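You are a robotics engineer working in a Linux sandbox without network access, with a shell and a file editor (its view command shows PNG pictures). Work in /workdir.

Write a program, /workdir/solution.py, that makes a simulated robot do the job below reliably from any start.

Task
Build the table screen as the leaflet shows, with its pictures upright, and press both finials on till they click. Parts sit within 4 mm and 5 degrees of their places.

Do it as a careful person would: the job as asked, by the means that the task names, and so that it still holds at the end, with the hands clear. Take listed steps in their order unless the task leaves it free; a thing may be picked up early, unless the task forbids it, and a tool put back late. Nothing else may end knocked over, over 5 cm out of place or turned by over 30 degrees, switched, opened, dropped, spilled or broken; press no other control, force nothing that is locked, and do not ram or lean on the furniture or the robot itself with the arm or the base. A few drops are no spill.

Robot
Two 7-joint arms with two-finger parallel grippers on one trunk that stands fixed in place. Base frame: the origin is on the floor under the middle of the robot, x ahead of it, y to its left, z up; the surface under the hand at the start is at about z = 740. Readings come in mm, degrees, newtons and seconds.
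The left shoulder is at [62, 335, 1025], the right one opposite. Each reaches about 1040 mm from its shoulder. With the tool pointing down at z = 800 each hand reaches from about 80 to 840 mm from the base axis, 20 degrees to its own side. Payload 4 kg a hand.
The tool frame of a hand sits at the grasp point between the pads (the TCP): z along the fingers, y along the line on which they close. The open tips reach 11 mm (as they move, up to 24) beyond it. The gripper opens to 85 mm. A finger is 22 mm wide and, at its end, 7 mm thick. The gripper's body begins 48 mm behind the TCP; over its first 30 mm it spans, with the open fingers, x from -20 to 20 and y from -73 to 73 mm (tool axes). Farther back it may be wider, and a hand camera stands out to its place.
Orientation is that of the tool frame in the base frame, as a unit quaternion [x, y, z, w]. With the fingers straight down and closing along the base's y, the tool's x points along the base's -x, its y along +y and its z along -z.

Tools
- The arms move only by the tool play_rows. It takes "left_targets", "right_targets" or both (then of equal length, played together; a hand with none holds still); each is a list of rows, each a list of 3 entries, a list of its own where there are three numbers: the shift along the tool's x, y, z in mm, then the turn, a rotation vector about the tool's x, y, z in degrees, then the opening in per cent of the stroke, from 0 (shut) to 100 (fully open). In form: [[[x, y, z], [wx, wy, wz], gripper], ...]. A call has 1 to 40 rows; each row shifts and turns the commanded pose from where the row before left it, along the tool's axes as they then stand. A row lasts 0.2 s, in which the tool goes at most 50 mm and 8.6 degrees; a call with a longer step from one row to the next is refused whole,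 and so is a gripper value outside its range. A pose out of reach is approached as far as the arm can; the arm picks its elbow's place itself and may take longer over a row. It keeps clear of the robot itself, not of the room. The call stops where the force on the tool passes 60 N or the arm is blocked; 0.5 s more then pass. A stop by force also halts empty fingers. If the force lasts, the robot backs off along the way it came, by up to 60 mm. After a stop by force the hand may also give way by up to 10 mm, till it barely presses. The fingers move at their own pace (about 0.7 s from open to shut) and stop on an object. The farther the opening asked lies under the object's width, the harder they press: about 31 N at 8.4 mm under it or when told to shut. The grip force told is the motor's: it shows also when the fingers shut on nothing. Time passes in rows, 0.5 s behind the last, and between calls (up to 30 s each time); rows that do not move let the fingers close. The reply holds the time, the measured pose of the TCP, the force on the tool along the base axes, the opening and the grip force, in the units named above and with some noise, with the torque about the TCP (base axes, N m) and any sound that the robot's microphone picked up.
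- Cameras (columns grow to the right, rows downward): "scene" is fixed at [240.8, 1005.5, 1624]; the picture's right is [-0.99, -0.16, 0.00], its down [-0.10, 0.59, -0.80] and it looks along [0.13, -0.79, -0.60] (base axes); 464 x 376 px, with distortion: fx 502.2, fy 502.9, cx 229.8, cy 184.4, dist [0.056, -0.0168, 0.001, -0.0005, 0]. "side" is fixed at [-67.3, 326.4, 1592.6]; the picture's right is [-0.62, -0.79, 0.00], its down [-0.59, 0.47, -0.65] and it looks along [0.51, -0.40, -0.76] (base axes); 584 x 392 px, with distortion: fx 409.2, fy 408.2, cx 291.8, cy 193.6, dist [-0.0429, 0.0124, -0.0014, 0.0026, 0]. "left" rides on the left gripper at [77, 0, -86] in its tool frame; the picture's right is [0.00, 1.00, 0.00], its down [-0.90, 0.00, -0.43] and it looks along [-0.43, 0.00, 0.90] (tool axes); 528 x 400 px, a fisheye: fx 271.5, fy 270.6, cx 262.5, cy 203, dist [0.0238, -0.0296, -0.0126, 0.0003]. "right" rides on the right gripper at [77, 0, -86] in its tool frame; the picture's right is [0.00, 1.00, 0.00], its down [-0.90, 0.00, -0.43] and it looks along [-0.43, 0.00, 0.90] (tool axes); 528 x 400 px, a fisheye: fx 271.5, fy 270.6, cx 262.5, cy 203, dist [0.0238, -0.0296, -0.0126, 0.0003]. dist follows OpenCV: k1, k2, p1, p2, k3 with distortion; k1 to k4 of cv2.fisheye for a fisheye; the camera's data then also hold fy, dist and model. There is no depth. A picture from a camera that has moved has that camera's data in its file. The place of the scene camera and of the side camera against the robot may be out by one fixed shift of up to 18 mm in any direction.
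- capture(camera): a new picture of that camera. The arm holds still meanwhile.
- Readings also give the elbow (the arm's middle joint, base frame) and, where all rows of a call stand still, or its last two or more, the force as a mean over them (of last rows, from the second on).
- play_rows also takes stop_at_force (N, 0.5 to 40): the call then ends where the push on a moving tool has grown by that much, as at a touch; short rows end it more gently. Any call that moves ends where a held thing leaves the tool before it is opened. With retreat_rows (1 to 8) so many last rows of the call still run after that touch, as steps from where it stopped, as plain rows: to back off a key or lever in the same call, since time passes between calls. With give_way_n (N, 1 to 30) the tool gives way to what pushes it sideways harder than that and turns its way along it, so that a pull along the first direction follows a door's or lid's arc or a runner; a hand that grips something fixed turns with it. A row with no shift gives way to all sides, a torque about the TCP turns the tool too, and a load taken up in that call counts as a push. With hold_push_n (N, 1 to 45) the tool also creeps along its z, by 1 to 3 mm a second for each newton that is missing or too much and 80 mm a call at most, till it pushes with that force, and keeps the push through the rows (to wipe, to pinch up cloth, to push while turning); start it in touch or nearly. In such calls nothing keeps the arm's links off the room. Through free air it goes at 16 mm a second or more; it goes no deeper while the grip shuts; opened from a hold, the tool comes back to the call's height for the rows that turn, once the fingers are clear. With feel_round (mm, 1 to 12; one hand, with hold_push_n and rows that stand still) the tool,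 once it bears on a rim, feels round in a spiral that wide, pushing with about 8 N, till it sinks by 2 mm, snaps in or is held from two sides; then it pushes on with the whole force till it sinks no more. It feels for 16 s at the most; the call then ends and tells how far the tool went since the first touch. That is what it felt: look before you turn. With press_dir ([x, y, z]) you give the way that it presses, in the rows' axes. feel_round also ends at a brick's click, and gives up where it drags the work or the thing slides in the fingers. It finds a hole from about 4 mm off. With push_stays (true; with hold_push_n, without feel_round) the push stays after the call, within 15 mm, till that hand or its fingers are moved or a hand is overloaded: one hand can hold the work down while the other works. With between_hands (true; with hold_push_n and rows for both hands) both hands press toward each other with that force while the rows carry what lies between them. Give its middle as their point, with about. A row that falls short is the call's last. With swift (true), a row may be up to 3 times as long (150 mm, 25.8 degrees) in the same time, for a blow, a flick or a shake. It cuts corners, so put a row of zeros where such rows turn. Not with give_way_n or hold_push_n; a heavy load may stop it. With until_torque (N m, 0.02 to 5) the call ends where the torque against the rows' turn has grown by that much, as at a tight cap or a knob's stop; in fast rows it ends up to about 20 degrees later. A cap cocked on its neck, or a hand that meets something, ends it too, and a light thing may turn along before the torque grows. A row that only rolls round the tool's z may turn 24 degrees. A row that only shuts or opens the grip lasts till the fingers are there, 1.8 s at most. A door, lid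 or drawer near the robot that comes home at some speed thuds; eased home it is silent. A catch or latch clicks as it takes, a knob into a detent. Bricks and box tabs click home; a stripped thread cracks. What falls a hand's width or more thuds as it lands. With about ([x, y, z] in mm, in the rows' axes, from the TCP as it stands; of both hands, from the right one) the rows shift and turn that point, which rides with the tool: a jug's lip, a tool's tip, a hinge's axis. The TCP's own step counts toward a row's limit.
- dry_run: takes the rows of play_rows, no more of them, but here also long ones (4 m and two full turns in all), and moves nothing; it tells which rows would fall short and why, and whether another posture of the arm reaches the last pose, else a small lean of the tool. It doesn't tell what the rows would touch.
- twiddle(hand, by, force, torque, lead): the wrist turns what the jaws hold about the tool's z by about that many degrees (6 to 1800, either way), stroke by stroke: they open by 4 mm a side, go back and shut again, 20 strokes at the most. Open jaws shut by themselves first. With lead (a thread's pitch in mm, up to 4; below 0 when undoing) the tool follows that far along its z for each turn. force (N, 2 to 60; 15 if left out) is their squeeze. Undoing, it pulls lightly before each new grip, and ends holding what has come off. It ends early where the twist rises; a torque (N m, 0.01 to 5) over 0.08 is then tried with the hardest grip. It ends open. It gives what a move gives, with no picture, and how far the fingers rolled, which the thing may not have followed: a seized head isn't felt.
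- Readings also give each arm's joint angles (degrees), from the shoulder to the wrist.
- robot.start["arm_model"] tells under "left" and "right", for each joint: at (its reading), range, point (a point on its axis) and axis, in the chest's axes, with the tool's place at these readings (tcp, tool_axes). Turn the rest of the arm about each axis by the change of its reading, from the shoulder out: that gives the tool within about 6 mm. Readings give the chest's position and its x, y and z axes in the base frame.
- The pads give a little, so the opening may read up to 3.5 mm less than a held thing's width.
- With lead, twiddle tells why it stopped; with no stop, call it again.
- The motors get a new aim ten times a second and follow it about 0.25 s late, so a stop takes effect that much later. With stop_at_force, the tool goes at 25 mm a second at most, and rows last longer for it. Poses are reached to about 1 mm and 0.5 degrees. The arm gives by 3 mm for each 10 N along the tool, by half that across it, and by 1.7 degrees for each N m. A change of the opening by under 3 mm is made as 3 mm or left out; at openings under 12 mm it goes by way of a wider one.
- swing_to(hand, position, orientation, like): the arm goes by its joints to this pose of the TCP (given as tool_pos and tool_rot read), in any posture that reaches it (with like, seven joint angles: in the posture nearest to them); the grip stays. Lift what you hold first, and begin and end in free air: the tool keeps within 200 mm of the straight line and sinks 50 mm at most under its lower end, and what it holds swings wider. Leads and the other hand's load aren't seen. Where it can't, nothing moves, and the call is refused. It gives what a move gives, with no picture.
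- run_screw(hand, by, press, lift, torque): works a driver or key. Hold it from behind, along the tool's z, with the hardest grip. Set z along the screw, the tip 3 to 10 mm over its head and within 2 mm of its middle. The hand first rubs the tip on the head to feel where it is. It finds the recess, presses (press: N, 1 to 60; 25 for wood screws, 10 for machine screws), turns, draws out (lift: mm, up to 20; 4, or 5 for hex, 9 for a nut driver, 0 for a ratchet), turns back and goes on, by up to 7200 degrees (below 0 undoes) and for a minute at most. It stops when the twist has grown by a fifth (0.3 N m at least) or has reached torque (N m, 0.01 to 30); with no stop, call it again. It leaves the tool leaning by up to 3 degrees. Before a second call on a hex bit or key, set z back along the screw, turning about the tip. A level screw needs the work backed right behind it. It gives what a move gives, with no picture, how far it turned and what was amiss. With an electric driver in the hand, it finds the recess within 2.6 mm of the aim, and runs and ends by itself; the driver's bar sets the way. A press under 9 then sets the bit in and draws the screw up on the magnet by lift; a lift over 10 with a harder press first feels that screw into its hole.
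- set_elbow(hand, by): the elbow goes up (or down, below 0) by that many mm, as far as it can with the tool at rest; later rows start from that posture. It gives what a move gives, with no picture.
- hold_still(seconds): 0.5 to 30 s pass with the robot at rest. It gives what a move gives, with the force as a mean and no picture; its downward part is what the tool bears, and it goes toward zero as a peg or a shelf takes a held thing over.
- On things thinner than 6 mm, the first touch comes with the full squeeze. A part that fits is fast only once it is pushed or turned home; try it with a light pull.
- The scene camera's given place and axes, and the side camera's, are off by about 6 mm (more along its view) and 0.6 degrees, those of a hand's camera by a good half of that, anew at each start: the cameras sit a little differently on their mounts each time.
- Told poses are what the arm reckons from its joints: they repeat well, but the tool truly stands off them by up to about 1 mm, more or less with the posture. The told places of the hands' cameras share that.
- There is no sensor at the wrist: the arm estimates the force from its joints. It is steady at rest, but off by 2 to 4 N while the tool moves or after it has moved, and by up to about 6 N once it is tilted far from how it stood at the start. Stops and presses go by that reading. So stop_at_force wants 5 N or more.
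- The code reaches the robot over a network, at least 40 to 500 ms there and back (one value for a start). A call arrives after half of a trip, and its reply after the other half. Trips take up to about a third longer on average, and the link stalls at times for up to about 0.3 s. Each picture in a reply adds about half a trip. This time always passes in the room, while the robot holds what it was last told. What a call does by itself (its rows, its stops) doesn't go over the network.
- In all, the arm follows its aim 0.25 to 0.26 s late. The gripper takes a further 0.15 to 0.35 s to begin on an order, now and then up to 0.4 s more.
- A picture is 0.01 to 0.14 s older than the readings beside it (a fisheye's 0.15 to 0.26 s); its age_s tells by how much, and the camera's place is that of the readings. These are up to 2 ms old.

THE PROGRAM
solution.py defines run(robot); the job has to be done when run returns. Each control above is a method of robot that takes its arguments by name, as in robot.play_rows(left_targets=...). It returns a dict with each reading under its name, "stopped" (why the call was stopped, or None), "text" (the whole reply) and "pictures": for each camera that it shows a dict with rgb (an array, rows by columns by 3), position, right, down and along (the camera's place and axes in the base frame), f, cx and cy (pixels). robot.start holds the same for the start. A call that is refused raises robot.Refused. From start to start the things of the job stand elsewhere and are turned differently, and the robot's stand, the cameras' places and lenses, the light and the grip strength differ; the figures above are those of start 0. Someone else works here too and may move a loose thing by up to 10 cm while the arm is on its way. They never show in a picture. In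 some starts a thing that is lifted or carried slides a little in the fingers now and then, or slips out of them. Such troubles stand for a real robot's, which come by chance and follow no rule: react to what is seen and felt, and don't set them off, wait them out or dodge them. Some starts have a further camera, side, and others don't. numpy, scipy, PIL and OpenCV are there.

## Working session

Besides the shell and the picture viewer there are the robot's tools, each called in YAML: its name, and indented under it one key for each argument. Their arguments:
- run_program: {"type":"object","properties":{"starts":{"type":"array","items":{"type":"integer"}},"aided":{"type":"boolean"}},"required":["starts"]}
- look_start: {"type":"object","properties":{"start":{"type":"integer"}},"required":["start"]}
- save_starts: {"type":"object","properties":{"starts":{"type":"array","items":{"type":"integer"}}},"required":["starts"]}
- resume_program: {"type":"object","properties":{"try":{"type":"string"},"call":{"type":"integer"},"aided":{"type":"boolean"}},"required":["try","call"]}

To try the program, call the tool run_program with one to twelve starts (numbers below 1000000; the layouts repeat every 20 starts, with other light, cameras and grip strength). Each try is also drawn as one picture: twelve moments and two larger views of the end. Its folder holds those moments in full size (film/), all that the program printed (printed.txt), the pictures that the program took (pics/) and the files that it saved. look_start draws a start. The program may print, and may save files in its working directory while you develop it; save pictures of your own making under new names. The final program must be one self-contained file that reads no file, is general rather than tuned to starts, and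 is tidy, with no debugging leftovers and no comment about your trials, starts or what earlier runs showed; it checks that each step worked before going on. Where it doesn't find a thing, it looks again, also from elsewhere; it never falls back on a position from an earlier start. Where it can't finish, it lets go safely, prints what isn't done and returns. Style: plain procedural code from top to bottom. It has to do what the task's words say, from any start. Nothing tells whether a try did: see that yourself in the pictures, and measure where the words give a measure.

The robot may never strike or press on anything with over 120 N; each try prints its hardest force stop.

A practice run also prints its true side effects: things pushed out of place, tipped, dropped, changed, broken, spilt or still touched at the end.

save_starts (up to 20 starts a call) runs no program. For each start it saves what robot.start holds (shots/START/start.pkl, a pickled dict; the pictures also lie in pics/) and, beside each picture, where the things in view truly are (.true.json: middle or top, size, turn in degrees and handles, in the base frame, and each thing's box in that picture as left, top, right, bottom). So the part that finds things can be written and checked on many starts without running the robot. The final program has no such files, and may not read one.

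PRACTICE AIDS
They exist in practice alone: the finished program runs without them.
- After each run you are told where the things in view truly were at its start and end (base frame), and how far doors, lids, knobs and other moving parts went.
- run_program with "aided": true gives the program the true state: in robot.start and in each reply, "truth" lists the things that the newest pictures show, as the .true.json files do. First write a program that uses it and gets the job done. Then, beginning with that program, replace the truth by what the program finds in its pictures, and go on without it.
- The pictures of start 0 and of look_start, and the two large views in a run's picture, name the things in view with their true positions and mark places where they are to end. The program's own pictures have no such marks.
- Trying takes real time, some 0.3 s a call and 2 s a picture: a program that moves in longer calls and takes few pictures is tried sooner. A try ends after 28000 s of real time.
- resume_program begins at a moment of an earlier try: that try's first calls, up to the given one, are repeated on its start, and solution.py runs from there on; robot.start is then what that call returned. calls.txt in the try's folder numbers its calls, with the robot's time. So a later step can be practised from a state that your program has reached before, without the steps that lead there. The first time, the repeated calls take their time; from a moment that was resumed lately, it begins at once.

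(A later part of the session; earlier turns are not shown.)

```bash
cd /workdir; cat src/f_building.py
```

```text
# ---------------------------------------------------------------- putting parts in

# The heights over its seat at which each part is first lined up, and at which it meets its counterpart.
ARRIVAL = {"brace": 52, "post": 115, "narrow panel": 197, "middle rail": 157, "plum panel": 143,
           "top rail": 60, "finial": 42}
MOUTH = {"brace": 13.7, "post": 19.7, "narrow panel": 160, "middle rail": 120, "plum panel": 106,
         "top rail": 22.5, "finial": 10.5}
# The hand cannot follow these two all the way between the posts; they slide the rest down their grooves.
SLIDES_DOWN = {"narrow panel": 50, "middle rail": 35}
# How far a part may be from its supposed pose between the pads, and in its seat.
IN_THE_FINGERS = np.array([3, 0.2, 3, 0.3, 5, 0.2])
IN_ITS_SEAT = np.array([0.3, 0.3, 0.2, 0.2, 0.2, 0.2])
BETWEEN_CAMERAS = np.array([2, 2, 2, 0.15, 0.15, 0.15])
PADS = shift(z=14)


def lowest_lift(kind, pose, width, others):
    """How near to its seat the hand can bring a part without touching anything, or None if not near enough."""
    def free(lift):
        return all(clearance(hand_at(shift(z=lift) @ pose, opening), others) > (4 if kind in SLIDES_DOWN else 2.5)
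                   for opening in (width + 12, width))

    lowest = SLIDES_DOWN.get(kind, 0)
    if not all(free(lowest + more) for more in (0, 10, 20)):
        return None
    for step in (8, 2):
        while lowest >= step and free(lowest - step):
            lowest -= step
    return lowest


def way_to_seat(hand, item, seat, grasp):
    """Of the seat's like poses, the one in which this hand best puts the part in; the drop that is left
    and how awkward it all is. None if the hand cannot do it."""
    kind, others, base, ways = item["kind"], things_about(item), the_base()["pose"], []
    seats = [] if grasp["rough"] else [seat @ same for same in ALIKE.get(kind, [turn()])]
    for way in sorted(seats, key=lambda one: (base @ one @ grasp["pose"])[:3, 2] @ [-0.5, SIDE[hand], 0]):
        pose = base @ way @ grasp["pose"]
        if len(ways) == 3 or pose[2, 2] > 0.3 or clearance(hand_at(way_in(pose)[-1], grasp["width"] + 12), others) < 3:
            continue
        drop, failures = lowest_lift(kind, pose, grasp["width"], others), count_near(pose, failed_seatings[hand])
        if drop is not None and failures < 3:
            effort = strain(hand, [shift(z=ARRIVAL[kind]) @ pose, *way_in(shift(z=drop) @ pose)[::4]], others)
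            if effort < np.inf:
                ways.append((way, drop, effort + drop / 4 + 3 * failures))
    return min(ways, key=lambda way: way[2], default=None)


def takeovers(giver, item, seat, hold):
    """The grasps in which the other hand could take a part from this hold and then seat it."""
    def apart(first, second):
        return distance_between(first, second, 3) > 2.5

    giving = hand_at(hold["pose"], hold["width"] + 12)
    for grasp in [] if hold["rough"] else grasps(item["kind"]):
        taking = hand_at(grasp["pose"], grasp["width"] + 12)
        if (apart(hand_at(hold["pose"], hold["width"]), hand_at(grasp["pose"], grasp["width"]))
                and all(apart(giving, dict(taking, pose=pose)) for pose in way_in(grasp["pose"]))
                and all(apart(taking, dict(giving, pose=pose)) for pose in way_in(hold["pose"])[1:])
                and way_to_seat(OTHER[giver], item, seat, grasp)):
            yield grasp


def ways_to_take(item, holds):
    return [(grasp["cost"] + extra, hand, grasp) for extra, hand in zip((0, 4), hands_for(item)) for grasp in holds]


def direct_grasp(item, seat):
    """The best (hand, grasp, opening) for taking a part and seating it without a change of hold, or None."""
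    best, least = None, np.inf
    for cost, hand, grasp in ways_to_take(item, grasps(item["kind"]) + scoops(item)):
        room = cost < least and room_to_take(hand, item, grasp)
        way = room and cost + room[1] < least and way_to_seat(hand, item, seat, grasp)
        if way and cost + room[1] + way[2] < least:
            best, least = (hand, grasp, room[0]), cost + room[1] + way[2]
    return best


def open_grasps(item, holds):
    """Some (hand, grasp, opening) with which a part can be taken, the best first."""
    rooms = ((cost, hand, grasp, room_to_take(hand, item, grasp)) for cost, hand, grasp in ways_to_take(item, holds))
    found = islice((one for one in rooms if one[3]), 40)
    return [(hand, grasp, room[0]) for _, hand, grasp, room in sorted(found, key=lambda one: one[0] + 3 * one[3][1])]


def choose_grasp(item, seat):
    """A direct grasp; else one from which the other hand can take over; else any that is good for moving the part."""
    choice = direct_grasp(item, seat)
    if choice:
        return choice
    choices = open_grasps(item, grasps(item["kind"]) + scoops(item))
    for hand, grasp, opening in choices[:8]:
        if next(takeovers(hand, item, seat, grasp), None):
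            return hand, grasp, opening
    choices = [one for one in choices if grasp_pose(item, one[1])[2, 2] < -0.98] or open_grasps(item, pinches(item))
    if not choices:
        raise Trouble(f"there is no way to take the {item['kind']}")
    return choices[0]


def watching_poses(hand, point, across):
    """Poses from which this hand's camera sees a point, best from along a level line through it."""
    poses = []
    for swerve in range(0, 360, 20):
        for elevation, cost in ((28, 0), (42, 1), (14, 1.5), (55, 3)):
            towards_eye = carry(turn(z=heading(across) + swerve) @ turn(y=-elevation), X)
            for distance in (200, 250, 310):
                for roll in (0, 90, -90, 180):
                    camera = frame(point + distance * towards_eye, -towards_eye, UP) @ turn(z=roll) @ turn(x=-6)
                    pose = camera @ arms[hand]["fingers"]
                    away = np.linalg.norm(wrist_at(pose) - arms[hand]["points"][1] - [250, 0, 0])
                    poses.append((cost + 5 * np.sin(np.radians(swerve)) ** 2 + distance / 40 + abs(roll) / 180
                                  + max(0, away - 250) / 60, pose))
    return [pose for _, pose in sorted(poses, key=lambda pair: pair[0])]


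def watch(robot, hand, item, point, coming):
    """Brings the free hand to where it sees the held part meet its counterpart, clear of the poses to come."""
    carrier, others = OTHER[hand], obstacles(hand)
    others += [hand_at(pose, arms[carrier]["width"] + 12) for pose in coming]
    points = carry(item["pose"], item["shape"]["points"][::3])
    points = points[np.argsort(np.linalg.norm(points - point, axis=1))[:len(points) * 2 // 3]]
    points = np.vstack([points, points - [0, 0, 30]])
    blockers = things_about(item, the_base()) + [hand_at(where(carrier), arms[carrier]["width"])]
    arms[hand]["offset"] = None
    if arms[hand]["opening"] < 85:
        set_opening(robot, hand, 85.0)
    for most_hidden, most_strain in ((0.25, 3), (0.25, 9), (0.5, 9)):
        tried = 0
        for pose in watching_poses(hand, point, where(carrier)[:3, 1]):
            if tried == 6 or SIDE[hand] * (wrist_at(pose) - wrist_at(where(carrier)))[1] < 40:
                continue
            eye = (pose @ inverse(arms[hand]["fingers"]))[:3, 3]
            hidden = cast(eye, unit(points - eye), blockers)[0] < np.linalg.norm(points - eye, axis=1) - 12
            if hidden.mean() < most_hidden and clearance_along(hand, [pose], others) > 20 and strain(
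                    hand, [pose], others) < most_strain:
                if travel(robot, hand, pose):
                    return
                tried += 1
        park(robot, hand)
    raise Trouble(f"the {hand} hand finds no place to watch from")


def fit_frame(views, rounds, loose=(), between=BETWEEN_CAMERAS):
    """Fits the base with its parts and the second camera, and with them some (part, pivot, spread) that have play."""
    whole = [the_base()] + seated()
    freedoms = [([item], pivot, spread) for item, pivot, spread in loose]
    freedoms += [(whole, the_base()["pose"], [2, 2, 0.5, 0.08, 0.08, 1]), (views[1:], None, between)]
    items = whole + [item for item, _, _ in loose if not among(item, whole)]
    return fit(views, items, scene + grippers(views), freedoms, rounds)


def look_at_frame(robot, hand):
    """Both hands' views, with the base and its parts found in them as this hand's camera sees the world.

    As long as the watching hand stays where it is, so does the small offset between the two cameras."""
    views, watcher = look(robot, hand, OTHER[hand]), arms[OTHER[hand]]
    for _ in range(3):
        supposed, told = the_base()["pose"], views[1]["pose"]
        set_base(supposed)
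        if watcher["offset"] is None:
            shares = fit_frame(views, ((9, 6, 4), (3, 2)))
        else:
            views[1]["pose"] = told @ watcher["offset"]
            shares = fit_frame(views, ((4, 3), (2, 2)), between=BETWEEN_CAMERAS / 4)
        if max(shares[0], np.mean(sorted(shares)[-3:])) > (0.38 if watcher["offset"] is None else 0.5):
            if watcher["offset"] is None:
                watcher["offset"] = inverse(told) @ views[1]["pose"]
            return views
        set_base(supposed)
        views = [corrected(view) for view in views]
        if watcher["offset"] is None and not find_base(views, around(the_base(), 260)):
            break
        watcher["offset"] = None
    raise Trouble("the base is not where it was")


def between_pads(hand, pose):
    """The pose nearest to this one that a part can take by sliding and turning between the pads."""
    pads, first = where(hand) @ PADS, inverse(PADS) @ arms[hand]["first grip"]
    return pads @ nudge(step_between(pads, pose @ inverse(first)) * [1, 0, 1, 0, 1, 0]) @ first


def measure_in_hand(robot, hand, item):
    """Learns where the frame is and how the part sits in the fingers. Tells whether that is much as supposed."""
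    views, arm = look_at_frame(robot, hand), arms[hand]
    pads, supposed = where(hand) @ PADS, between_pads(hand, where(hand) @ arm["grip"])
    slides = [(0, down, 0) for down in (0, 7, 14, 21, 28, -7)]
    wider = list(product((0, 5, -5), (0, 7, 14, 21, 28, -7, -14, -21, -28), (0,))) + list(
        product((0,), (0, 7, 14, 21), (10, -10, 22, -22)))
    for changes in (slides, wider):
        guesses = [pads @ shift(x, 0, z) @ turn(y=angle) @ inverse(pads) @ supposed for x, z, angle in changes]
        share = best_of(views, item, guesses, (pads, IN_THE_FINGERS))
        if share > 0.58:
            break
    if share < 0.3:
        item["pose"] = supposed
        raise Trouble(f"the {item['kind']} cannot be made out in the hand")
    item["pose"] = between_pads(hand, item["pose"])
    fit_frame(views, ((3, 2, 2),), [(item, pads, IN_THE_FINGERS)] + [(part, None, IN_ITS_SEAT) for part in seated()],
              BETWEEN_CAMERAS / 4)
    arm["grip"] = inverse(where(hand)) @ item["pose"]
    distance, angle = gap(inverse(supposed) @ pads, inverse(item["pose"]) @ pads)
    return distance < 7 and angle < 10


def over_seat(seat, lift):
    """The pose of a part so high over its seat. What goes between or onto the posts follows their lean."""
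    base, posts = the_base()["pose"], [part for part in seated() if part["kind"] == "post"]
    if len(posts) < 2:
        return shift(z=lift) @ base @ seat
    level = min(seat[2, 3] + lift - 33, 180) * UP
    due = np.array([carry(post["seat"], level) for post in posts])
    lean = np.array([carry(inverse(base) @ post["pose"], level) for post in posts]) - due
    slope = (lean[1] - lean[0]) / (due[1, 0] - due[0, 0])
    x, y, _ = lean.mean(0) + slope * seat[0, 3] + seat[:3, 3]
    return base @ shift(x, y, lift) @ turn(z=np.degrees(slope[1])) @ shift(-seat[0, 3]) @ seat


def tool_over(hand, seat, lift, aside=np.eye(4)):
    return over_seat(seat, lift) @ aside @ inverse(arms[hand]["grip"])


def misfit(item, pose):
    """How far the part's foot is from that of a pose, across and upward, and by what angle it is turned."""
    offset = item["pose"][:3, 3] - pose[:3, 3]
    tilt = np.degrees(np.arccos(min(1.0, item["pose"][2, 2])))
    return np.linalg.norm(offset[:2]), offset[2], tilt if item["kind"] == "finial" else gap(item["pose"], pose)[1]


def half_length(item):
    return 80 if item["shape"]["half"][0] > 50 else 8


def slant(item):
    """How far the ends of the part's foot are above and below its middle."""
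    return half_length(item) * abs(item["pose"][2, 0])


def height_left(item, seat):
    """How far the higher end of the part's foot is over its seat."""
    return misfit(item, the_base()["pose"] @ seat)[1] + slant(item)


def line_up(robot, hand, item, seat, lift, aside=np.eye(4)):
    """Holds the part over its seat and corrects the hand till the pictures show it there."""
    for _ in range(4):
        if not measure_in_hand(robot, hand, item):
            raise Trouble(f"the {item['kind']} has slid in the fingers")
        across, up, angle = misfit(item, over_seat(seat, lift))
        if across > 20:
            raise Trouble("the base has been moved")
        go(robot, hand, tool_over(hand, seat, lift, aside), 4, stop_at_force=10)
        if across < 3 and abs(up) < 4 and angle < (5 if item["kind"] == "finial" else 2):
            return
    raise Trouble(f"the {item['kind']} does not line up")


def enter(robot, hand, item, seat):
    """Lowers the part a little way into its counterpart. Where it meets the rim, it tries again beside, in a spiral."""
    kind, mouth = item["kind"], MOUTH[item["kind"]]
    for attempt in range(16):
        radius = 0.6 * np.sqrt(max(0, attempt - 1))
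        twist = min(1.5, np.degrees(radius / half_length(item))) * np.sin(1.7 * attempt)
        aside = shift(*carry(turn(z=137.5 * attempt), radius * X)) @ turn(z=twist)
        line_up(robot, hand, item, seat, mouth + 6, aside)
        move(robot, hand, tool_over(hand, seat, mouth - 6, aside), 1.5, stop_at_force=7)
        if height_left(item, seat) < mouth - 3:
            measure_in_hand(robot, hand, item)
            if height_left(item, seat) < mouth - 3:
                return
        lower_end = misfit(item, over_seat(seat, 0))[1] - slant(item)
        go(robot, hand, shift(z=max(8, mouth + 6 - lower_end)) @ aimed(hand), 3)
    raise Trouble(f"the {kind} does not find its way in")


def slide_home(robot, hand, item, seat, drop):
    for force, beyond in ((8, 1.5), (14, 6), (20, 11)):
        move(robot, hand, tool_over(hand, seat, drop or -beyond), 2, stop_at_force=force)
        if height_left(item, seat) < drop + 2.5:
            return
        measure_in_hand(robot, hand, item)


def press_till_click(robot, hand, seat):
    """The arm gives under load, so the hand is sent further and further beyond the seat."""
    for beyond in range(7, 40, 5):
        move(robot, hand, tool_over(hand, seat, -beyond), 1, stop_at_force=20)
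        if clicked():
            return
        if arms[hand]["force"][2] > 36:
            break
    raise Trouble("the finial does not click")


def check_seat(robot, hand, item, seat):
    item["pose"] = the_base()["pose"] @ seat
    if not sits_in(look_at_frame(robot, hand), item, seat):
        raise Trouble(f"the {item['kind']} does not sit in its place")


def seat_part(robot, hand, item, seat, drop):
    """Takes the held part to its seat, puts it in, lets go and looks whether it sits."""
    kind, seated_pose = item["kind"], the_base()["pose"] @ seat @ inverse(arms[hand]["grip"])
    lifts = [ARRIVAL[kind], 69, MOUTH[kind] + 6] if kind == "post" else [ARRIVAL[kind], MOUTH[kind] + 6]
    watched = over_seat(seat, MOUTH[kind] + (55 if kind == "post" else 10))[:3, 3]
    coming = way_in(tool_over(hand, seat, drop))[::4]
    failed_seatings[hand].append(seated_pose)
    reach(robot, hand, tool_over(hand, seat, ARRIVAL[kind]), coming)
    watch(robot, OTHER[hand], item, watched, coming)
    sounds.clear()
    try:
        for lift, lower in zip(lifts, lifts[1:]):
            line_up(robot, hand, item, seat, lift)
            go(robot, hand, tool_over(hand, seat, lower), 3, stop_at_force=8)
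        enter(robot, hand, item, seat)
        if kind == "finial":
            press_till_click(robot, hand, seat)
        else:
            slide_home(robot, hand, item, seat, drop)
    except Trouble:
        stop_pressing(robot, hand)
        if arms[hand]["held"] and height_left(item, seat) < ARRIVAL[kind]:
            move(robot, hand, shift(z=ARRIVAL[kind] - height_left(item, seat)) @ aimed(hand), 3, stop_at_force=10)
        raise
    failed_seatings[hand].pop()
    let_go(robot, hand, rise=12)
    check_seat(robot, hand, item, seat)


def meeting_poses(giver, item, grasp):
    """Poses of a held part at which both hands can hold it, leaning in from their own sides."""
    taker, hold, others = OTHER[giver], inverse(arms[giver]["grip"]), things_about(item)
    own, new = hold[:3, 2], grasp["pose"][:3, 2]
    between = frame((hold[:3, 3] + grasp["pose"][:3, 3]) / 2, own + new + 0.01 * hold[:3, 0], own - new)
    attitude = frame((0, 0, 0), -Z, -SIDE[giver] * Y) @ inverse(between)
    spots = product((860, 950, 1060), (0, 130, -130, 250, -250), (520, 440, 600))
    for (z, y, x), yaw, lean in product(spots, (0, 30, -30), (0, 25)):
        pose = shift(x, y, z) @ turn(z=yaw) @ turn(y=-lean) @ attitude
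        giving, taking = ([pose @ one @ shift(z=-back) for back in (0, FAR_OFF)] for one in (hold, grasp["pose"]))
        bodies = [dict(item, pose=pose)] + [hand_at(one, 50) for one in giving + taking]
        joints = next(postures(giver, giving, others), None)
        if joints is None or any(clearance(body, others) < 30 for body in bodies):
            continue
        if strain(giver, giving, others) + strain(taker, taking[::-1], others + limbs(giver, joints)) < 5:
            yield pose


def hand_over(robot, giver, item, seat):
    """Passes the part to the other hand in a grasp that is good for seating it. Tells whether there was one."""
    taker = OTHER[giver]
    for grasp in islice(takeovers(giver, item, seat, present_grasp(giver)), 6):
        pose = next(meeting_poses(giver, item, grasp), None)
        if pose is None:
            continue
        giving = way_in(pose @ inverse(arms[giver]["grip"]))[::4]
        reach(robot, giver, giving[0], giving[1:])
        set_opening(robot, taker, grasp["width"] + 12)
        taking = item["pose"] @ grasp["pose"]
        if not travel(robot, taker, taking @ shift(z=-FAR_OFF), [taking]):
            park(robot, taker)
            if not travel(robot, taker, taking @ shift(z=-FAR_OFF), [taking]):
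                raise Trouble(f"the {taker} hand cannot get at the {item['kind']}")
        for back in (STAND_OFF, STAND_OFF - 20):
            go(robot, taker, item["pose"] @ grasp["pose"] @ shift(z=-back), 10, stop_at_force=10)
            views = look(robot, taker, giver)
            freedoms = [([item], where(giver) @ PADS, [3, 1.2, 3, 3, 5, 3]), (views[1:], None, BETWEEN_CAMERAS)]
            if fit(views, [item], scene + grippers(views), freedoms)[0] < 0.3:
                raise Trouble(f"the {item['kind']} cannot be made out in the hand")
            arms[giver]["grip"] = inverse(where(giver)) @ item["pose"]
        close_on(robot, taker, item, grasp, item["pose"] @ grasp["pose"])
        let_go(robot, giver)
        go(robot, giver, aimed(giver) @ shift(z=-50), 15)
        return True
    return False


def fit_part(robot, kind, seat):
    """Gets a part of this kind into a hand that can seat it, and seats it."""
    for _ in range(5):
        if holder():
            hand = holder()
            item, grasp = arms[hand]["held"], present_grasp(hand)
        else:
            loose = [item for item in of_kind(kind) if "seat" not in item]
            if not loose:
                raise Trouble(f"no {kind} is to be seen")
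            in_the_way = [item for item in loose if clearance(item, [the_base()] + seated()) < 10]
            item = next((item for item in in_the_way or loose if direct_grasp(item, seat)), (in_the_way or loose)[0])
            hand, grasp = pick_up(robot, item, lambda: choose_grasp(item, seat))
        way = way_to_seat(hand, item, seat, grasp)
        if way:
            seat_part(robot, hand, item, *way[:2])
            return
        if grasp["rough"] or not hand_over(robot, hand, item, seat):
            lay_down(robot, hand, lambda: direct_grasp(item, seat))
    raise Trouble(f"no hand can bring the {kind} to its seat")


def build(robot):
    """Works through the leaflet; after a mishap it looks afresh and goes on from what it sees."""
    mishaps, must_look = 0, True
    while len(seated()) < len(SEATS) and mishaps < 10:
        done = len(seated())
        try:
            if must_look:
                survey(robot, (0, 0, 25, -25)[mishaps % 4])
            else:
                fit_part(robot, *SEATS[done])
            mishaps, must_look = mishaps * (len(seated()) == done), False
        except (Trouble, robot.Refused) as trouble:
            print(f"Trying again: {trouble}")
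            mishaps += 1
            must_look = must_look or holder() is None or mishaps % 3 == 0


def finish(robot):
    """Leaves both hands empty and clear of the work."""
    for hand in HANDS:
        try:
            if arms[hand]["held"]:
                lay_down(robot, hand, lambda: True)
            park(robot, hand)
        except (Trouble, robot.Refused) as trouble:
            print(f"While clearing away: {trouble}")


def run(robot):
    set_up_arms(robot.start)
    views = [make_view(robot.start["pictures"][hand], hand, where(hand), arms[hand]["width"]) for hand in HANDS]
    for view in views:
        learn_table_looks(view)
    scene[:] = [thing("table", shift(z=TABLE)), thing("mast", shift(z=TABLE)), find_wall(views[1])]
    build(robot)
    finish(robot)
    missing = [kind for kind, _ in SEATS[len(seated()):]]
    print(f"Not done: {', '.join(missing)}" if missing else "The screen is built.")
```

```bash
cd /workdir; cat src/c_motion.py
```

```text
# ---------------------------------------------------------------- the arms

DOWN = turn(y=180)
PARKING = (430, 480, 1100), (400, 350, 1100), (300, 380, 1050), (330, 620, 1100), (520, 330, 1180), (500, 200, 1180)
arms = {}
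scene = []
sounds = []


class Trouble(Exception):
    """A step did not work out; it may be tried again."""


def tool_at(x, y, z, yaw=0.0, lean=0.0):
    """A tool that points down, turned by yaw, then leant towards its camera's side."""
    return shift(x, y, z) @ turn(z=yaw) @ turn(y=lean) @ DOWN


def wrist_at(tool):
    return tool[:3, 3] - 310 * tool[:3, 2]


def set_up_arms(start):
    chest = shift(*start["chest position"])
    chest[:3, :3] = np.array(start["chest axes"]).T
    for hand in HANDS:
        model = start["arm_model"][hand]
        tool = shift(*model["tcp"])
        tool[:3, :3] = np.array(model["tool_axes"]).T
        arms[hand] = {"zero": np.array(model["at"]), "range": np.array(model["range"]), "tool": chest @ tool,
                      "points": carry(chest, np.array(model["point"])),
                      "axes": unit(np.array(model["axis"]) @ chest[:3, :3].T),
                      "opening": 85.0, "lag": 0.0, "held": None, "grip": None,
                      "lens": np.eye(4), "bias": np.zeros(3), "offset": None}
    take_readings(start)
    for hand, arm in arms.items():
        arm["aim"] = arm["pose"]
        view = make_view(start["pictures"][hand], hand, arm["pose"], arm["width"])
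        arm["fingers"] = inverse(view["told"]) @ arm["pose"]


def take_readings(reply):
    for hand, arm in arms.items():
        arm["pose"] = shift(*reply[hand + "_tool_pos"])
        arm["pose"][:3, :3] = Rotation.from_quat(reply[hand + "_tool_rot"]).as_matrix()
        arm["joints"] = np.array(reply[hand + "_joint angles"])
        arm["width"] = float(np.clip(reply[hand + "_gripper_width"], 0, 86))
        arm["force"] = np.array(reply[hand + "_ft_force"])


def where(hand):
    """The pose of the hand as its camera sees the world."""
    return shift(*-arms[hand]["bias"]) @ arms[hand]["pose"]


def aimed(hand):
    return shift(*-arms[hand]["bias"]) @ arms[hand]["aim"]


def forward(hand, joints):
    """The tool's pose at these joint angles, and a point on and the direction of each joint's axis."""
    arm = arms[hand]
    rotation, offset, points, axes = np.eye(3), np.zeros(3), [], []
    for point, axis, angle in zip(arm["points"], arm["axes"], np.radians(joints - arm["zero"])):
        points.append(rotation @ point + offset)
        axes.append(rotation @ axis)
        rotation = rotation @ cv2.Rodrigues(axis * angle)[0]
        offset = points[-1] - rotation @ point
    tool = shift(*offset)
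    tool[:3, :3] = rotation
    return tool @ arm["tool"], np.array(points), np.array(axes)


def solve(hand, pose, joints):
    """Joint angles for a pose near the given ones, with the third joint as it is; None if there are none."""
    joints, free = np.array(joints, float), [0, 1, 3, 4, 5, 6]
    for _ in range(25):
        tool, points, axes = forward(hand, joints)
        spin = Rotation.from_matrix(pose[:3, :3] @ tool[:3, :3].T).as_rotvec()
        error = np.r_[wrist_at(pose) - wrist_at(tool), 100 * spin]
        if np.linalg.norm(error) < 0.5:
            return (joints + 180) % 360 - 180
        slopes = np.c_[np.cross(axes, wrist_at(tool) - points), 100 * axes][free].T
        change = np.degrees(np.linalg.solve(slopes.T @ slopes + 20 * np.eye(6), slopes.T @ error))
        joints[free] += change * min(1.0, 40 / abs(change).max())
    return None


def limbs(hand, joints):
    _, points, axes = forward(hand, joints)
    return [thing("upper arm", frame(points[1], points[3] - points[1], axes[3])),
            thing("forearm", frame(points[3], points[5] - points[3], axes[3]))]


def slack(hand, joints):
    """The least angle between a joint and one of its stops."""
    low, high = arms[hand]["range"].T
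    return min(*(joints - low), *(high - joints))


def comfortable(hand, joints, others, margin=7.0):
    """Clear of the joints' stops, of singular postures and of others, with the elbow high."""
    if joints is None or min(slack(hand, joints), joints[3] - 10, abs(joints[5])) < margin:
        return False
    upper, fore = limbs(hand, joints)
    rise = upper["pose"][:3, 2]
    return rise[2] > 0.15 and rise[0] > -0.15 and min(clearance(upper, others), clearance(fore, others)) > 8 + margin


def postures(hand, poses, others):
    """Comfortable joint angles for the first of some poses from which the rest can be reached as well."""
    arm = arms[hand]
    wrist = wrist_at(poses[0]) - arm["points"][1]
    if not 245 < np.linalg.norm(wrist) < 725 or any(
            np.linalg.norm((wrist_at(pose) - arms[OTHER[hand]]["points"][1])[:2]) < 270 for pose in poses):
        return
    for swivel in (0, -25, 25, -50, 50, -75, 75):
        seed = np.array([heading(wrist) * arm["axes"][0, 2], 30, swivel, 90, 0, 60, 0])
        joints = solve(hand, poses[0], seed)
        if joints is None:
            continue
        flipped = (joints + [0, 0, 0, 0, 180, -2 * joints[5], 180] + 180) % 360 - 180
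        for choice in sorted((joints, flipped), key=lambda angles: abs(angles[4])):
            if abs(choice[4]) < 135 and comfortable(hand, choice, others) and all(
                    comfortable(hand, later, others) and abs(later - choice).max() < 70
                    for later in (solve(hand, pose, choice) for pose in poses[1:])):
                yield choice


def strain(hand, poses, others):
    """How awkward it is for the arm to go through these poses; infinite if it cannot."""
    joints = next(postures(hand, poses, others), None)
    if joints is None:
        return np.inf
    crossing = max(0, -SIDE[hand] * wrist_at(poses[0])[1] - 100)
    return abs(joints[2]) / 25 + max(0, abs(joints[4]) - 80) / 8 + max(0, 20 - slack(hand, joints)) / 6 + crossing / 60


def reachable(hand, poses, others):
    return strain(hand, poses, others) < np.inf


def of_kind(kind):
    return [item for item in scene if item["kind"] == kind]


def things_about(*without):
    return [item for item in scene if not among(item, without)]


def arm_parts(hand):
    return limbs(hand, arms[hand]["joints"]) + [hand_at(where(hand), arms[hand]["width"])]


def obstacles(hand):
    """What this hand may run into: the things about, and the other arm with its load."""
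    return things_about(arms[hand]["held"]) + arm_parts(OTHER[hand])


def clearance(item, others):
    """The least distance between an item and others; the other hand and the leaflet count as nearer."""
    least, middle = 45.0, middle_of(item)
    for other in others:
        if np.linalg.norm(middle_of(other) - middle) < other["shape"]["radius"] + item["shape"]["radius"] + least:
            caution = 10 if other["kind"] in ("hand", "leaflet") else 0
            least = distance_between(other, item, least + caution) - caution
    return least


def clearance_along(hand, poses, others):
    """The least distance of the hand, with its load, from others at any of these poses."""
    arm, least = arms[hand], 60.0
    for pose in poses:
        least = min(least, clearance(hand_at(pose, arm["width"]), others))
        if arm["held"]:
            least = min(least, clearance(dict(arm["held"], pose=pose @ arm["grip"]), others))
        if least < -5:
            break
    return least


def line(first, second, count):
    """Poses from after the first one up to the second."""
    step = step_between(first, second)
    return [first @ nudge(step * (i + 1) / count) for i in range(count)]


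def after_move(hand, reply, give=0.0):
    """Takes in a reply. A hand may lag behind its aim by what it gives under load; beyond that it has fallen short."""
    arm = arms[hand]
    take_readings(reply)
    sounds.extend(line for line in reply["text"].splitlines() if line.startswith("heard"))
    distance, angle = gap(arm["aim"], arm["pose"])
    if reply["stopped"] or distance > arm["lag"] + give + 4 or angle > 3:
        arm["aim"], distance = arm["pose"], 0.0
    arm["lag"] = distance
    item = arm["held"]
    if item:
        item["pose"] = where(hand) @ arm["grip"]
        if arm["width"] < 1.5:
            arm["held"], scene[:] = None, things_about(item)
            raise Trouble(f"the {item['kind']} slipped out of the {hand} hand")


def clicked():
    return any("snap" in sound or "click" in sound for sound in sounds[-1:])


def move(robot, hand, goal, pace=30.0, **options):
    """Goes straight to a pose, by at most pace mm a row. Gives the last reply.

    The robot keeps one decimal of each row, so every row makes up for what the ones before have lost."""
    arm, start = arms[hand], arms[hand]["aim"]
    goal = shift(*arm["bias"]) @ goal
    distance, angle = gap(start, goal)
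    poses = line(start, goal, int(max(distance / pace, angle / 6)) + 1)
    for first in range(0, len(poses), 40):
        rows = []
        for pose in poses[first:first + 40]:
            step = step_between(arm["aim"], pose).round(1)
            arm["aim"] = arm["aim"] @ nudge(step)
            rows.append([step[:3].tolist(), step[3:].tolist(), min(100.0, arm["opening"] / 0.85)])
        reply = robot.play_rows(**{hand + "_targets": rows}, **options)
        after_move(hand, reply, options.get("stop_at_force", 0))
        if reply["stopped"]:
            if "row's line" in reply["stopped"]:
                arm["aim"] = min(line(start, goal, 200), key=lambda pose: gap(pose, arm["pose"])[0])
            break
    return reply


def go(robot, hand, goal, pace=30.0, **options):
    """A straight move that has to arrive."""
    if max(gap(aimed(hand), goal)) < 0.05:
        return
    reply = move(robot, hand, goal, pace, **options)
    if not reply["stopped"] and 3 < gap(where(hand), goal)[0] < 30:
        arms[hand]["aim"] = arms[hand]["pose"]
        reply = move(robot, hand, goal, 3, **options)
    if gap(where(hand), goal)[0] > 5:
        raise Trouble(f"the {hand} hand did not arrive: {reply['stopped'] or 'out of reach'}")


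def set_opening(robot, hand, opening):
    arms[hand]["opening"] = opening
    row = [[0, 0, 0], [0, 0, 0], min(100.0, opening / 0.85)]
    after_move(hand, robot.play_rows(**{hand + "_targets": [row]}))


def joint_path(first, second):
    return np.linspace(first, second, int(abs(second - first).max() / 5) + 3)


def strays(hand, first, second):
    """Whether the tool would leave the straight line too far on a swing between these joint angles."""
    points = np.array([forward(hand, joints)[0][:3, 3] for joints in joint_path(first, second)])
    straight = np.linspace(points[0], points[-1], 20)
    aside = np.linalg.norm(points[:, None] - straight, axis=2).min(1).max()
    return aside > 150 or points[:, 2].min() < straight[:, 2].min() - 30


def swing(robot, hand, first, second, goal):
    """Goes by the joints; in halves if the tool would stray or the robot refuses so wide a swing."""
    arm, target = arms[hand], shift(*arms[hand]["bias"]) @ goal
    try:
        reply = not strays(hand, first, second) and robot.swing_to(
            hand=hand, position=target[:3, 3].tolist(), like=second.tolist(),
            orientation=Rotation.from_matrix(target[:3, :3]).as_quat().tolist())
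    except robot.Refused:
        if abs(second - first).max() < 40:
            raise
        reply = None
    if not reply:
        halfway = (first + second) / 2
        swing(robot, hand, first, halfway, forward(hand, halfway)[0])
        swing(robot, hand, halfway, second, goal)
        return
    arm["aim"] = target
    after_move(hand, reply)
    if gap(arm["pose"], target)[0] > 8:
        raise Trouble(f"the {hand} arm's swing ended early: {reply['stopped']}")


def swing_is_clear(hand, first, second, others):
    steps = joint_path(first, second)[1:-1]
    steps = steps[np.argsort(np.arange(len(steps)) % 5, kind="stable")]
    sags = (0, -15) if arms[hand]["held"] else (0,)
    return all(clearance_along(hand, [shift(z=sag) @ forward(hand, joints)[0] for sag in sags], others) > 18
               and all(clearance(limb, others) > 8 for limb in limbs(hand, joints)) for joints in steps)


def slide(hand, joints, first, second, others, margin):
    """The joint angles after a straight move between two poses, or None if the way is not free."""
    poses = line(first, second, int(gap(first, second)[0] / 25) + 1)
    for pose in poses:
        before, joints = joints, solve(hand, pose, joints)
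        if joints is None or abs(joints - before).max() > 40 or slack(hand, joints) < 2:
            return None
    return joints if clearance_along(hand, poses, others) >= margin else None


def climb(hand, pose, joints, heights, others, margin):
    """The pose and the joint angles at each height; they stay as they are where the way up ends."""
    free = True
    for height in heights:
        higher = shift(z=height - pose[2, 3]) @ pose
        if free and height > pose[2, 3]:
            angles = slide(hand, joints, pose, higher, others, margin)
            free = angles is not None
            pose, joints = (higher, angles) if free else (pose, joints)
        yield pose, joints


def ways_to(hand, goal, then):
    """Clear ways to a pose, one for each final posture that suits the poses to follow: back along the
    fingers if need be, up no higher than needed, a swing, down."""
    arm, others = arms[hand], obstacles(hand)
    rooms = np.array([clearance_along(hand, [pose], others) - 2 for pose in (aimed(hand), goal)])
    wanted = [goal] if arms[OTHER[hand]]["held"] else [goal, *then]
    if rooms[1] < 0 or clearance_along(hand, wanted, arm_parts(OTHER[hand])) < 15:
        return
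    ends = sorted(postures(hand, [goal, *then], others),
                  key=lambda joints: abs(joints - arm["joints"]).sum() + 1.5 * abs(joints[2]) + abs(joints[4]))[:4]
    for margin, back, end in product((15, 4), (0, 60, 120), ends):
        start, margins = aimed(hand) @ shift(z=-back), np.minimum(margin, rooms)
        joints = slide(hand, arm["joints"], aimed(hand), start, others, margins[0]) if back else arm["joints"]
        heights = np.arange(min(start[2, 3], goal[2, 3]), 1250, 35) if joints is not None else []
        for (top, first), (above, second) in zip(climb(hand, start, joints, heights, others, margins[0]),
                                                 climb(hand, goal, end, heights, others, margins[1])):
            if comfortable(hand, second, others, 3) and swing_is_clear(hand, first, second, others):
                yield start, top, first, second, above
                break


def is_close_by(hand, goal, then):
    """Whether a short straight move leads to a pose, in a posture that suits the poses to follow."""
    distance, angle = gap(aimed(hand), goal)
    others = obstacles(hand)
    joints = slide(hand, arms[hand]["joints"], aimed(hand), goal, others, 12) if distance < 80 and angle < 30 else None
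    return joints is not None and all(comfortable(hand, solve(hand, pose, joints), others) for pose in (goal, *then))


def travel(robot, hand, goal, then=()):
    """Goes to a pose if there is a clear way. Tells whether it went."""
    if is_close_by(hand, goal, then):
        go(robot, hand, goal, 15)
        return True
    for refusals in range(3):
        way = next(islice(ways_to(hand, goal, then), refusals, None), None)
        if way is None:
            break
        start, top, first, second, above = way
        go(robot, hand, start)
        go(robot, hand, top)
        try:
            swing(robot, hand, first, second, above)
        except robot.Refused:
            continue
        go(robot, hand, goal)
        return True
    return False


def off_the_wall(y, room):
    return max(y, of_kind("wall")[0]["pose"][1, 3] + room)


def park(robot, hand, wanted=()):
    """Takes the hand up to its own side, away from the poses that the other one wants.
    Where no whole way can be planned, it first rises a little and leaves the joints to the robot."""
    for _ in range(3):
        for (x, y, z), yaw in product(PARKING, (100, 180, 0)):
            pose = tool_at(x, off_the_wall(SIDE[hand] * y, 200), z, SIDE[hand] * yaw)
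            if clearance_along(hand, [pose], [hand_at(one, 85) for one in wanted]) > 40 and (
                    max(gap(aimed(hand), pose)) < 3 or travel(robot, hand, pose)):
                return
        rise, others = line(aimed(hand), shift(z=50) @ aimed(hand), 5), obstacles(hand)
        if clearance_along(hand, rise, others) < min(10, clearance_along(hand, [aimed(hand)], others) - 2):
            break
        move(robot, hand, rise[-1], 8, stop_at_force=10)
    raise Trouble(f"the {hand} hand has no clear way out")


def reach(robot, hand, goal, then=()):
    """Travels to a pose; if need be the other hand makes way, and this one goes by way of its own side."""
    crowded, alone = (strain(hand, [goal, *then], others)
                      for others in (obstacles(hand), things_about(arms[hand]["held"])))
    if crowded < alone + 2 and travel(robot, hand, goal, then):
        return
    park(robot, OTHER[hand], [goal, *then])
    if travel(robot, hand, goal, then):
        return
    park(robot, hand)
    if not travel(robot, hand, goal, then):
        raise Trouble(f"the {hand} hand has no clear way")


def look(robot, *hands):
    """A view from each of these hands, once the arms are at rest."""
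    reply = robot.hold_still(seconds=0.5)
    for hand in HANDS:
        after_move(hand, reply)
    views = []
    for hand in hands:
        arm = arms[hand]
        view = make_view(robot.capture(camera=hand)["pictures"][hand], hand, arm["pose"], arm["width"])
        views.append(corrected(view))
        arm["bias"] = arm["pose"][:3, 3] - view["gripper"]["pose"][:3, 3]
    return views


def corrected(view):
    view["pose"] = view["told"] @ arms[view["hand"]]["lens"]
    view["gripper"]["pose"] = view["pose"] @ arms[view["hand"]]["fingers"]
    return view
```

```bash
cd /workdir; grep -n -i "trouble" runs/029_start169/notes.txt runs/029_start165/notes.txt runs/029_start167/notes.txt | cut -c1-220
```

```text
runs/029_start169/notes.txt:37:[231 t473] seat_part TROUBLE the right hand has no clear way
runs/029_start169/notes.txt:38:[231 t473] fit_part TROUBLE the right hand has no clear way
runs/029_start169/notes.txt:39:[231 t473] seat_part TROUBLE the right hand has no clear way
runs/029_start169/notes.txt:40:[231 t473] fit_part TROUBLE the right hand has no clear way
runs/029_start169/notes.txt:41:[231 t473] seat_part TROUBLE the right hand has no clear way
runs/029_start169/notes.txt:42:[231 t473] fit_part TROUBLE the right hand has no clear way
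runs/029_start165/notes.txt:59:[348 t635] fit_part TROUBLE the plum panel slipped out of the left hand
runs/029_start165/notes.txt:71:[427 t838] fit_part TROUBLE the top rail slipped out of the left hand
runs/029_start165/notes.txt:75:[474 t978] close_on TROUBLE the left hand holds 0 mm, which is not the top rail
runs/029_start165/notes.txt:76:[474 t978] fit_part TROUBLE the left hand holds 0 mm, which is not the top rail
runs/029_start167/notes.txt:272:[303 t551] close_on TROUBLE the left hand holds 0 mm, which is not the middle rail
runs/029_start167/notes.txt:273:[303 t551] fit_part TROUBLE the left hand holds 0 mm, which is not the middle rail
runs/029_start167/notes.txt:314:[351 t664] seat_part TROUBLE the middle rail slipped out of the left hand
runs/029_start167/notes.txt:315:[351 t664] fit_part TROUBLE the middle rail slipped out of the left hand
runs/029_start167/notes.txt:488:[547 t1068] seat_part TROUBLE the finial slipped out of the right hand
runs/029_start167/notes.txt:489:[547 t1068] fit_part TROUBLE the finial slipped out of the right hand
```

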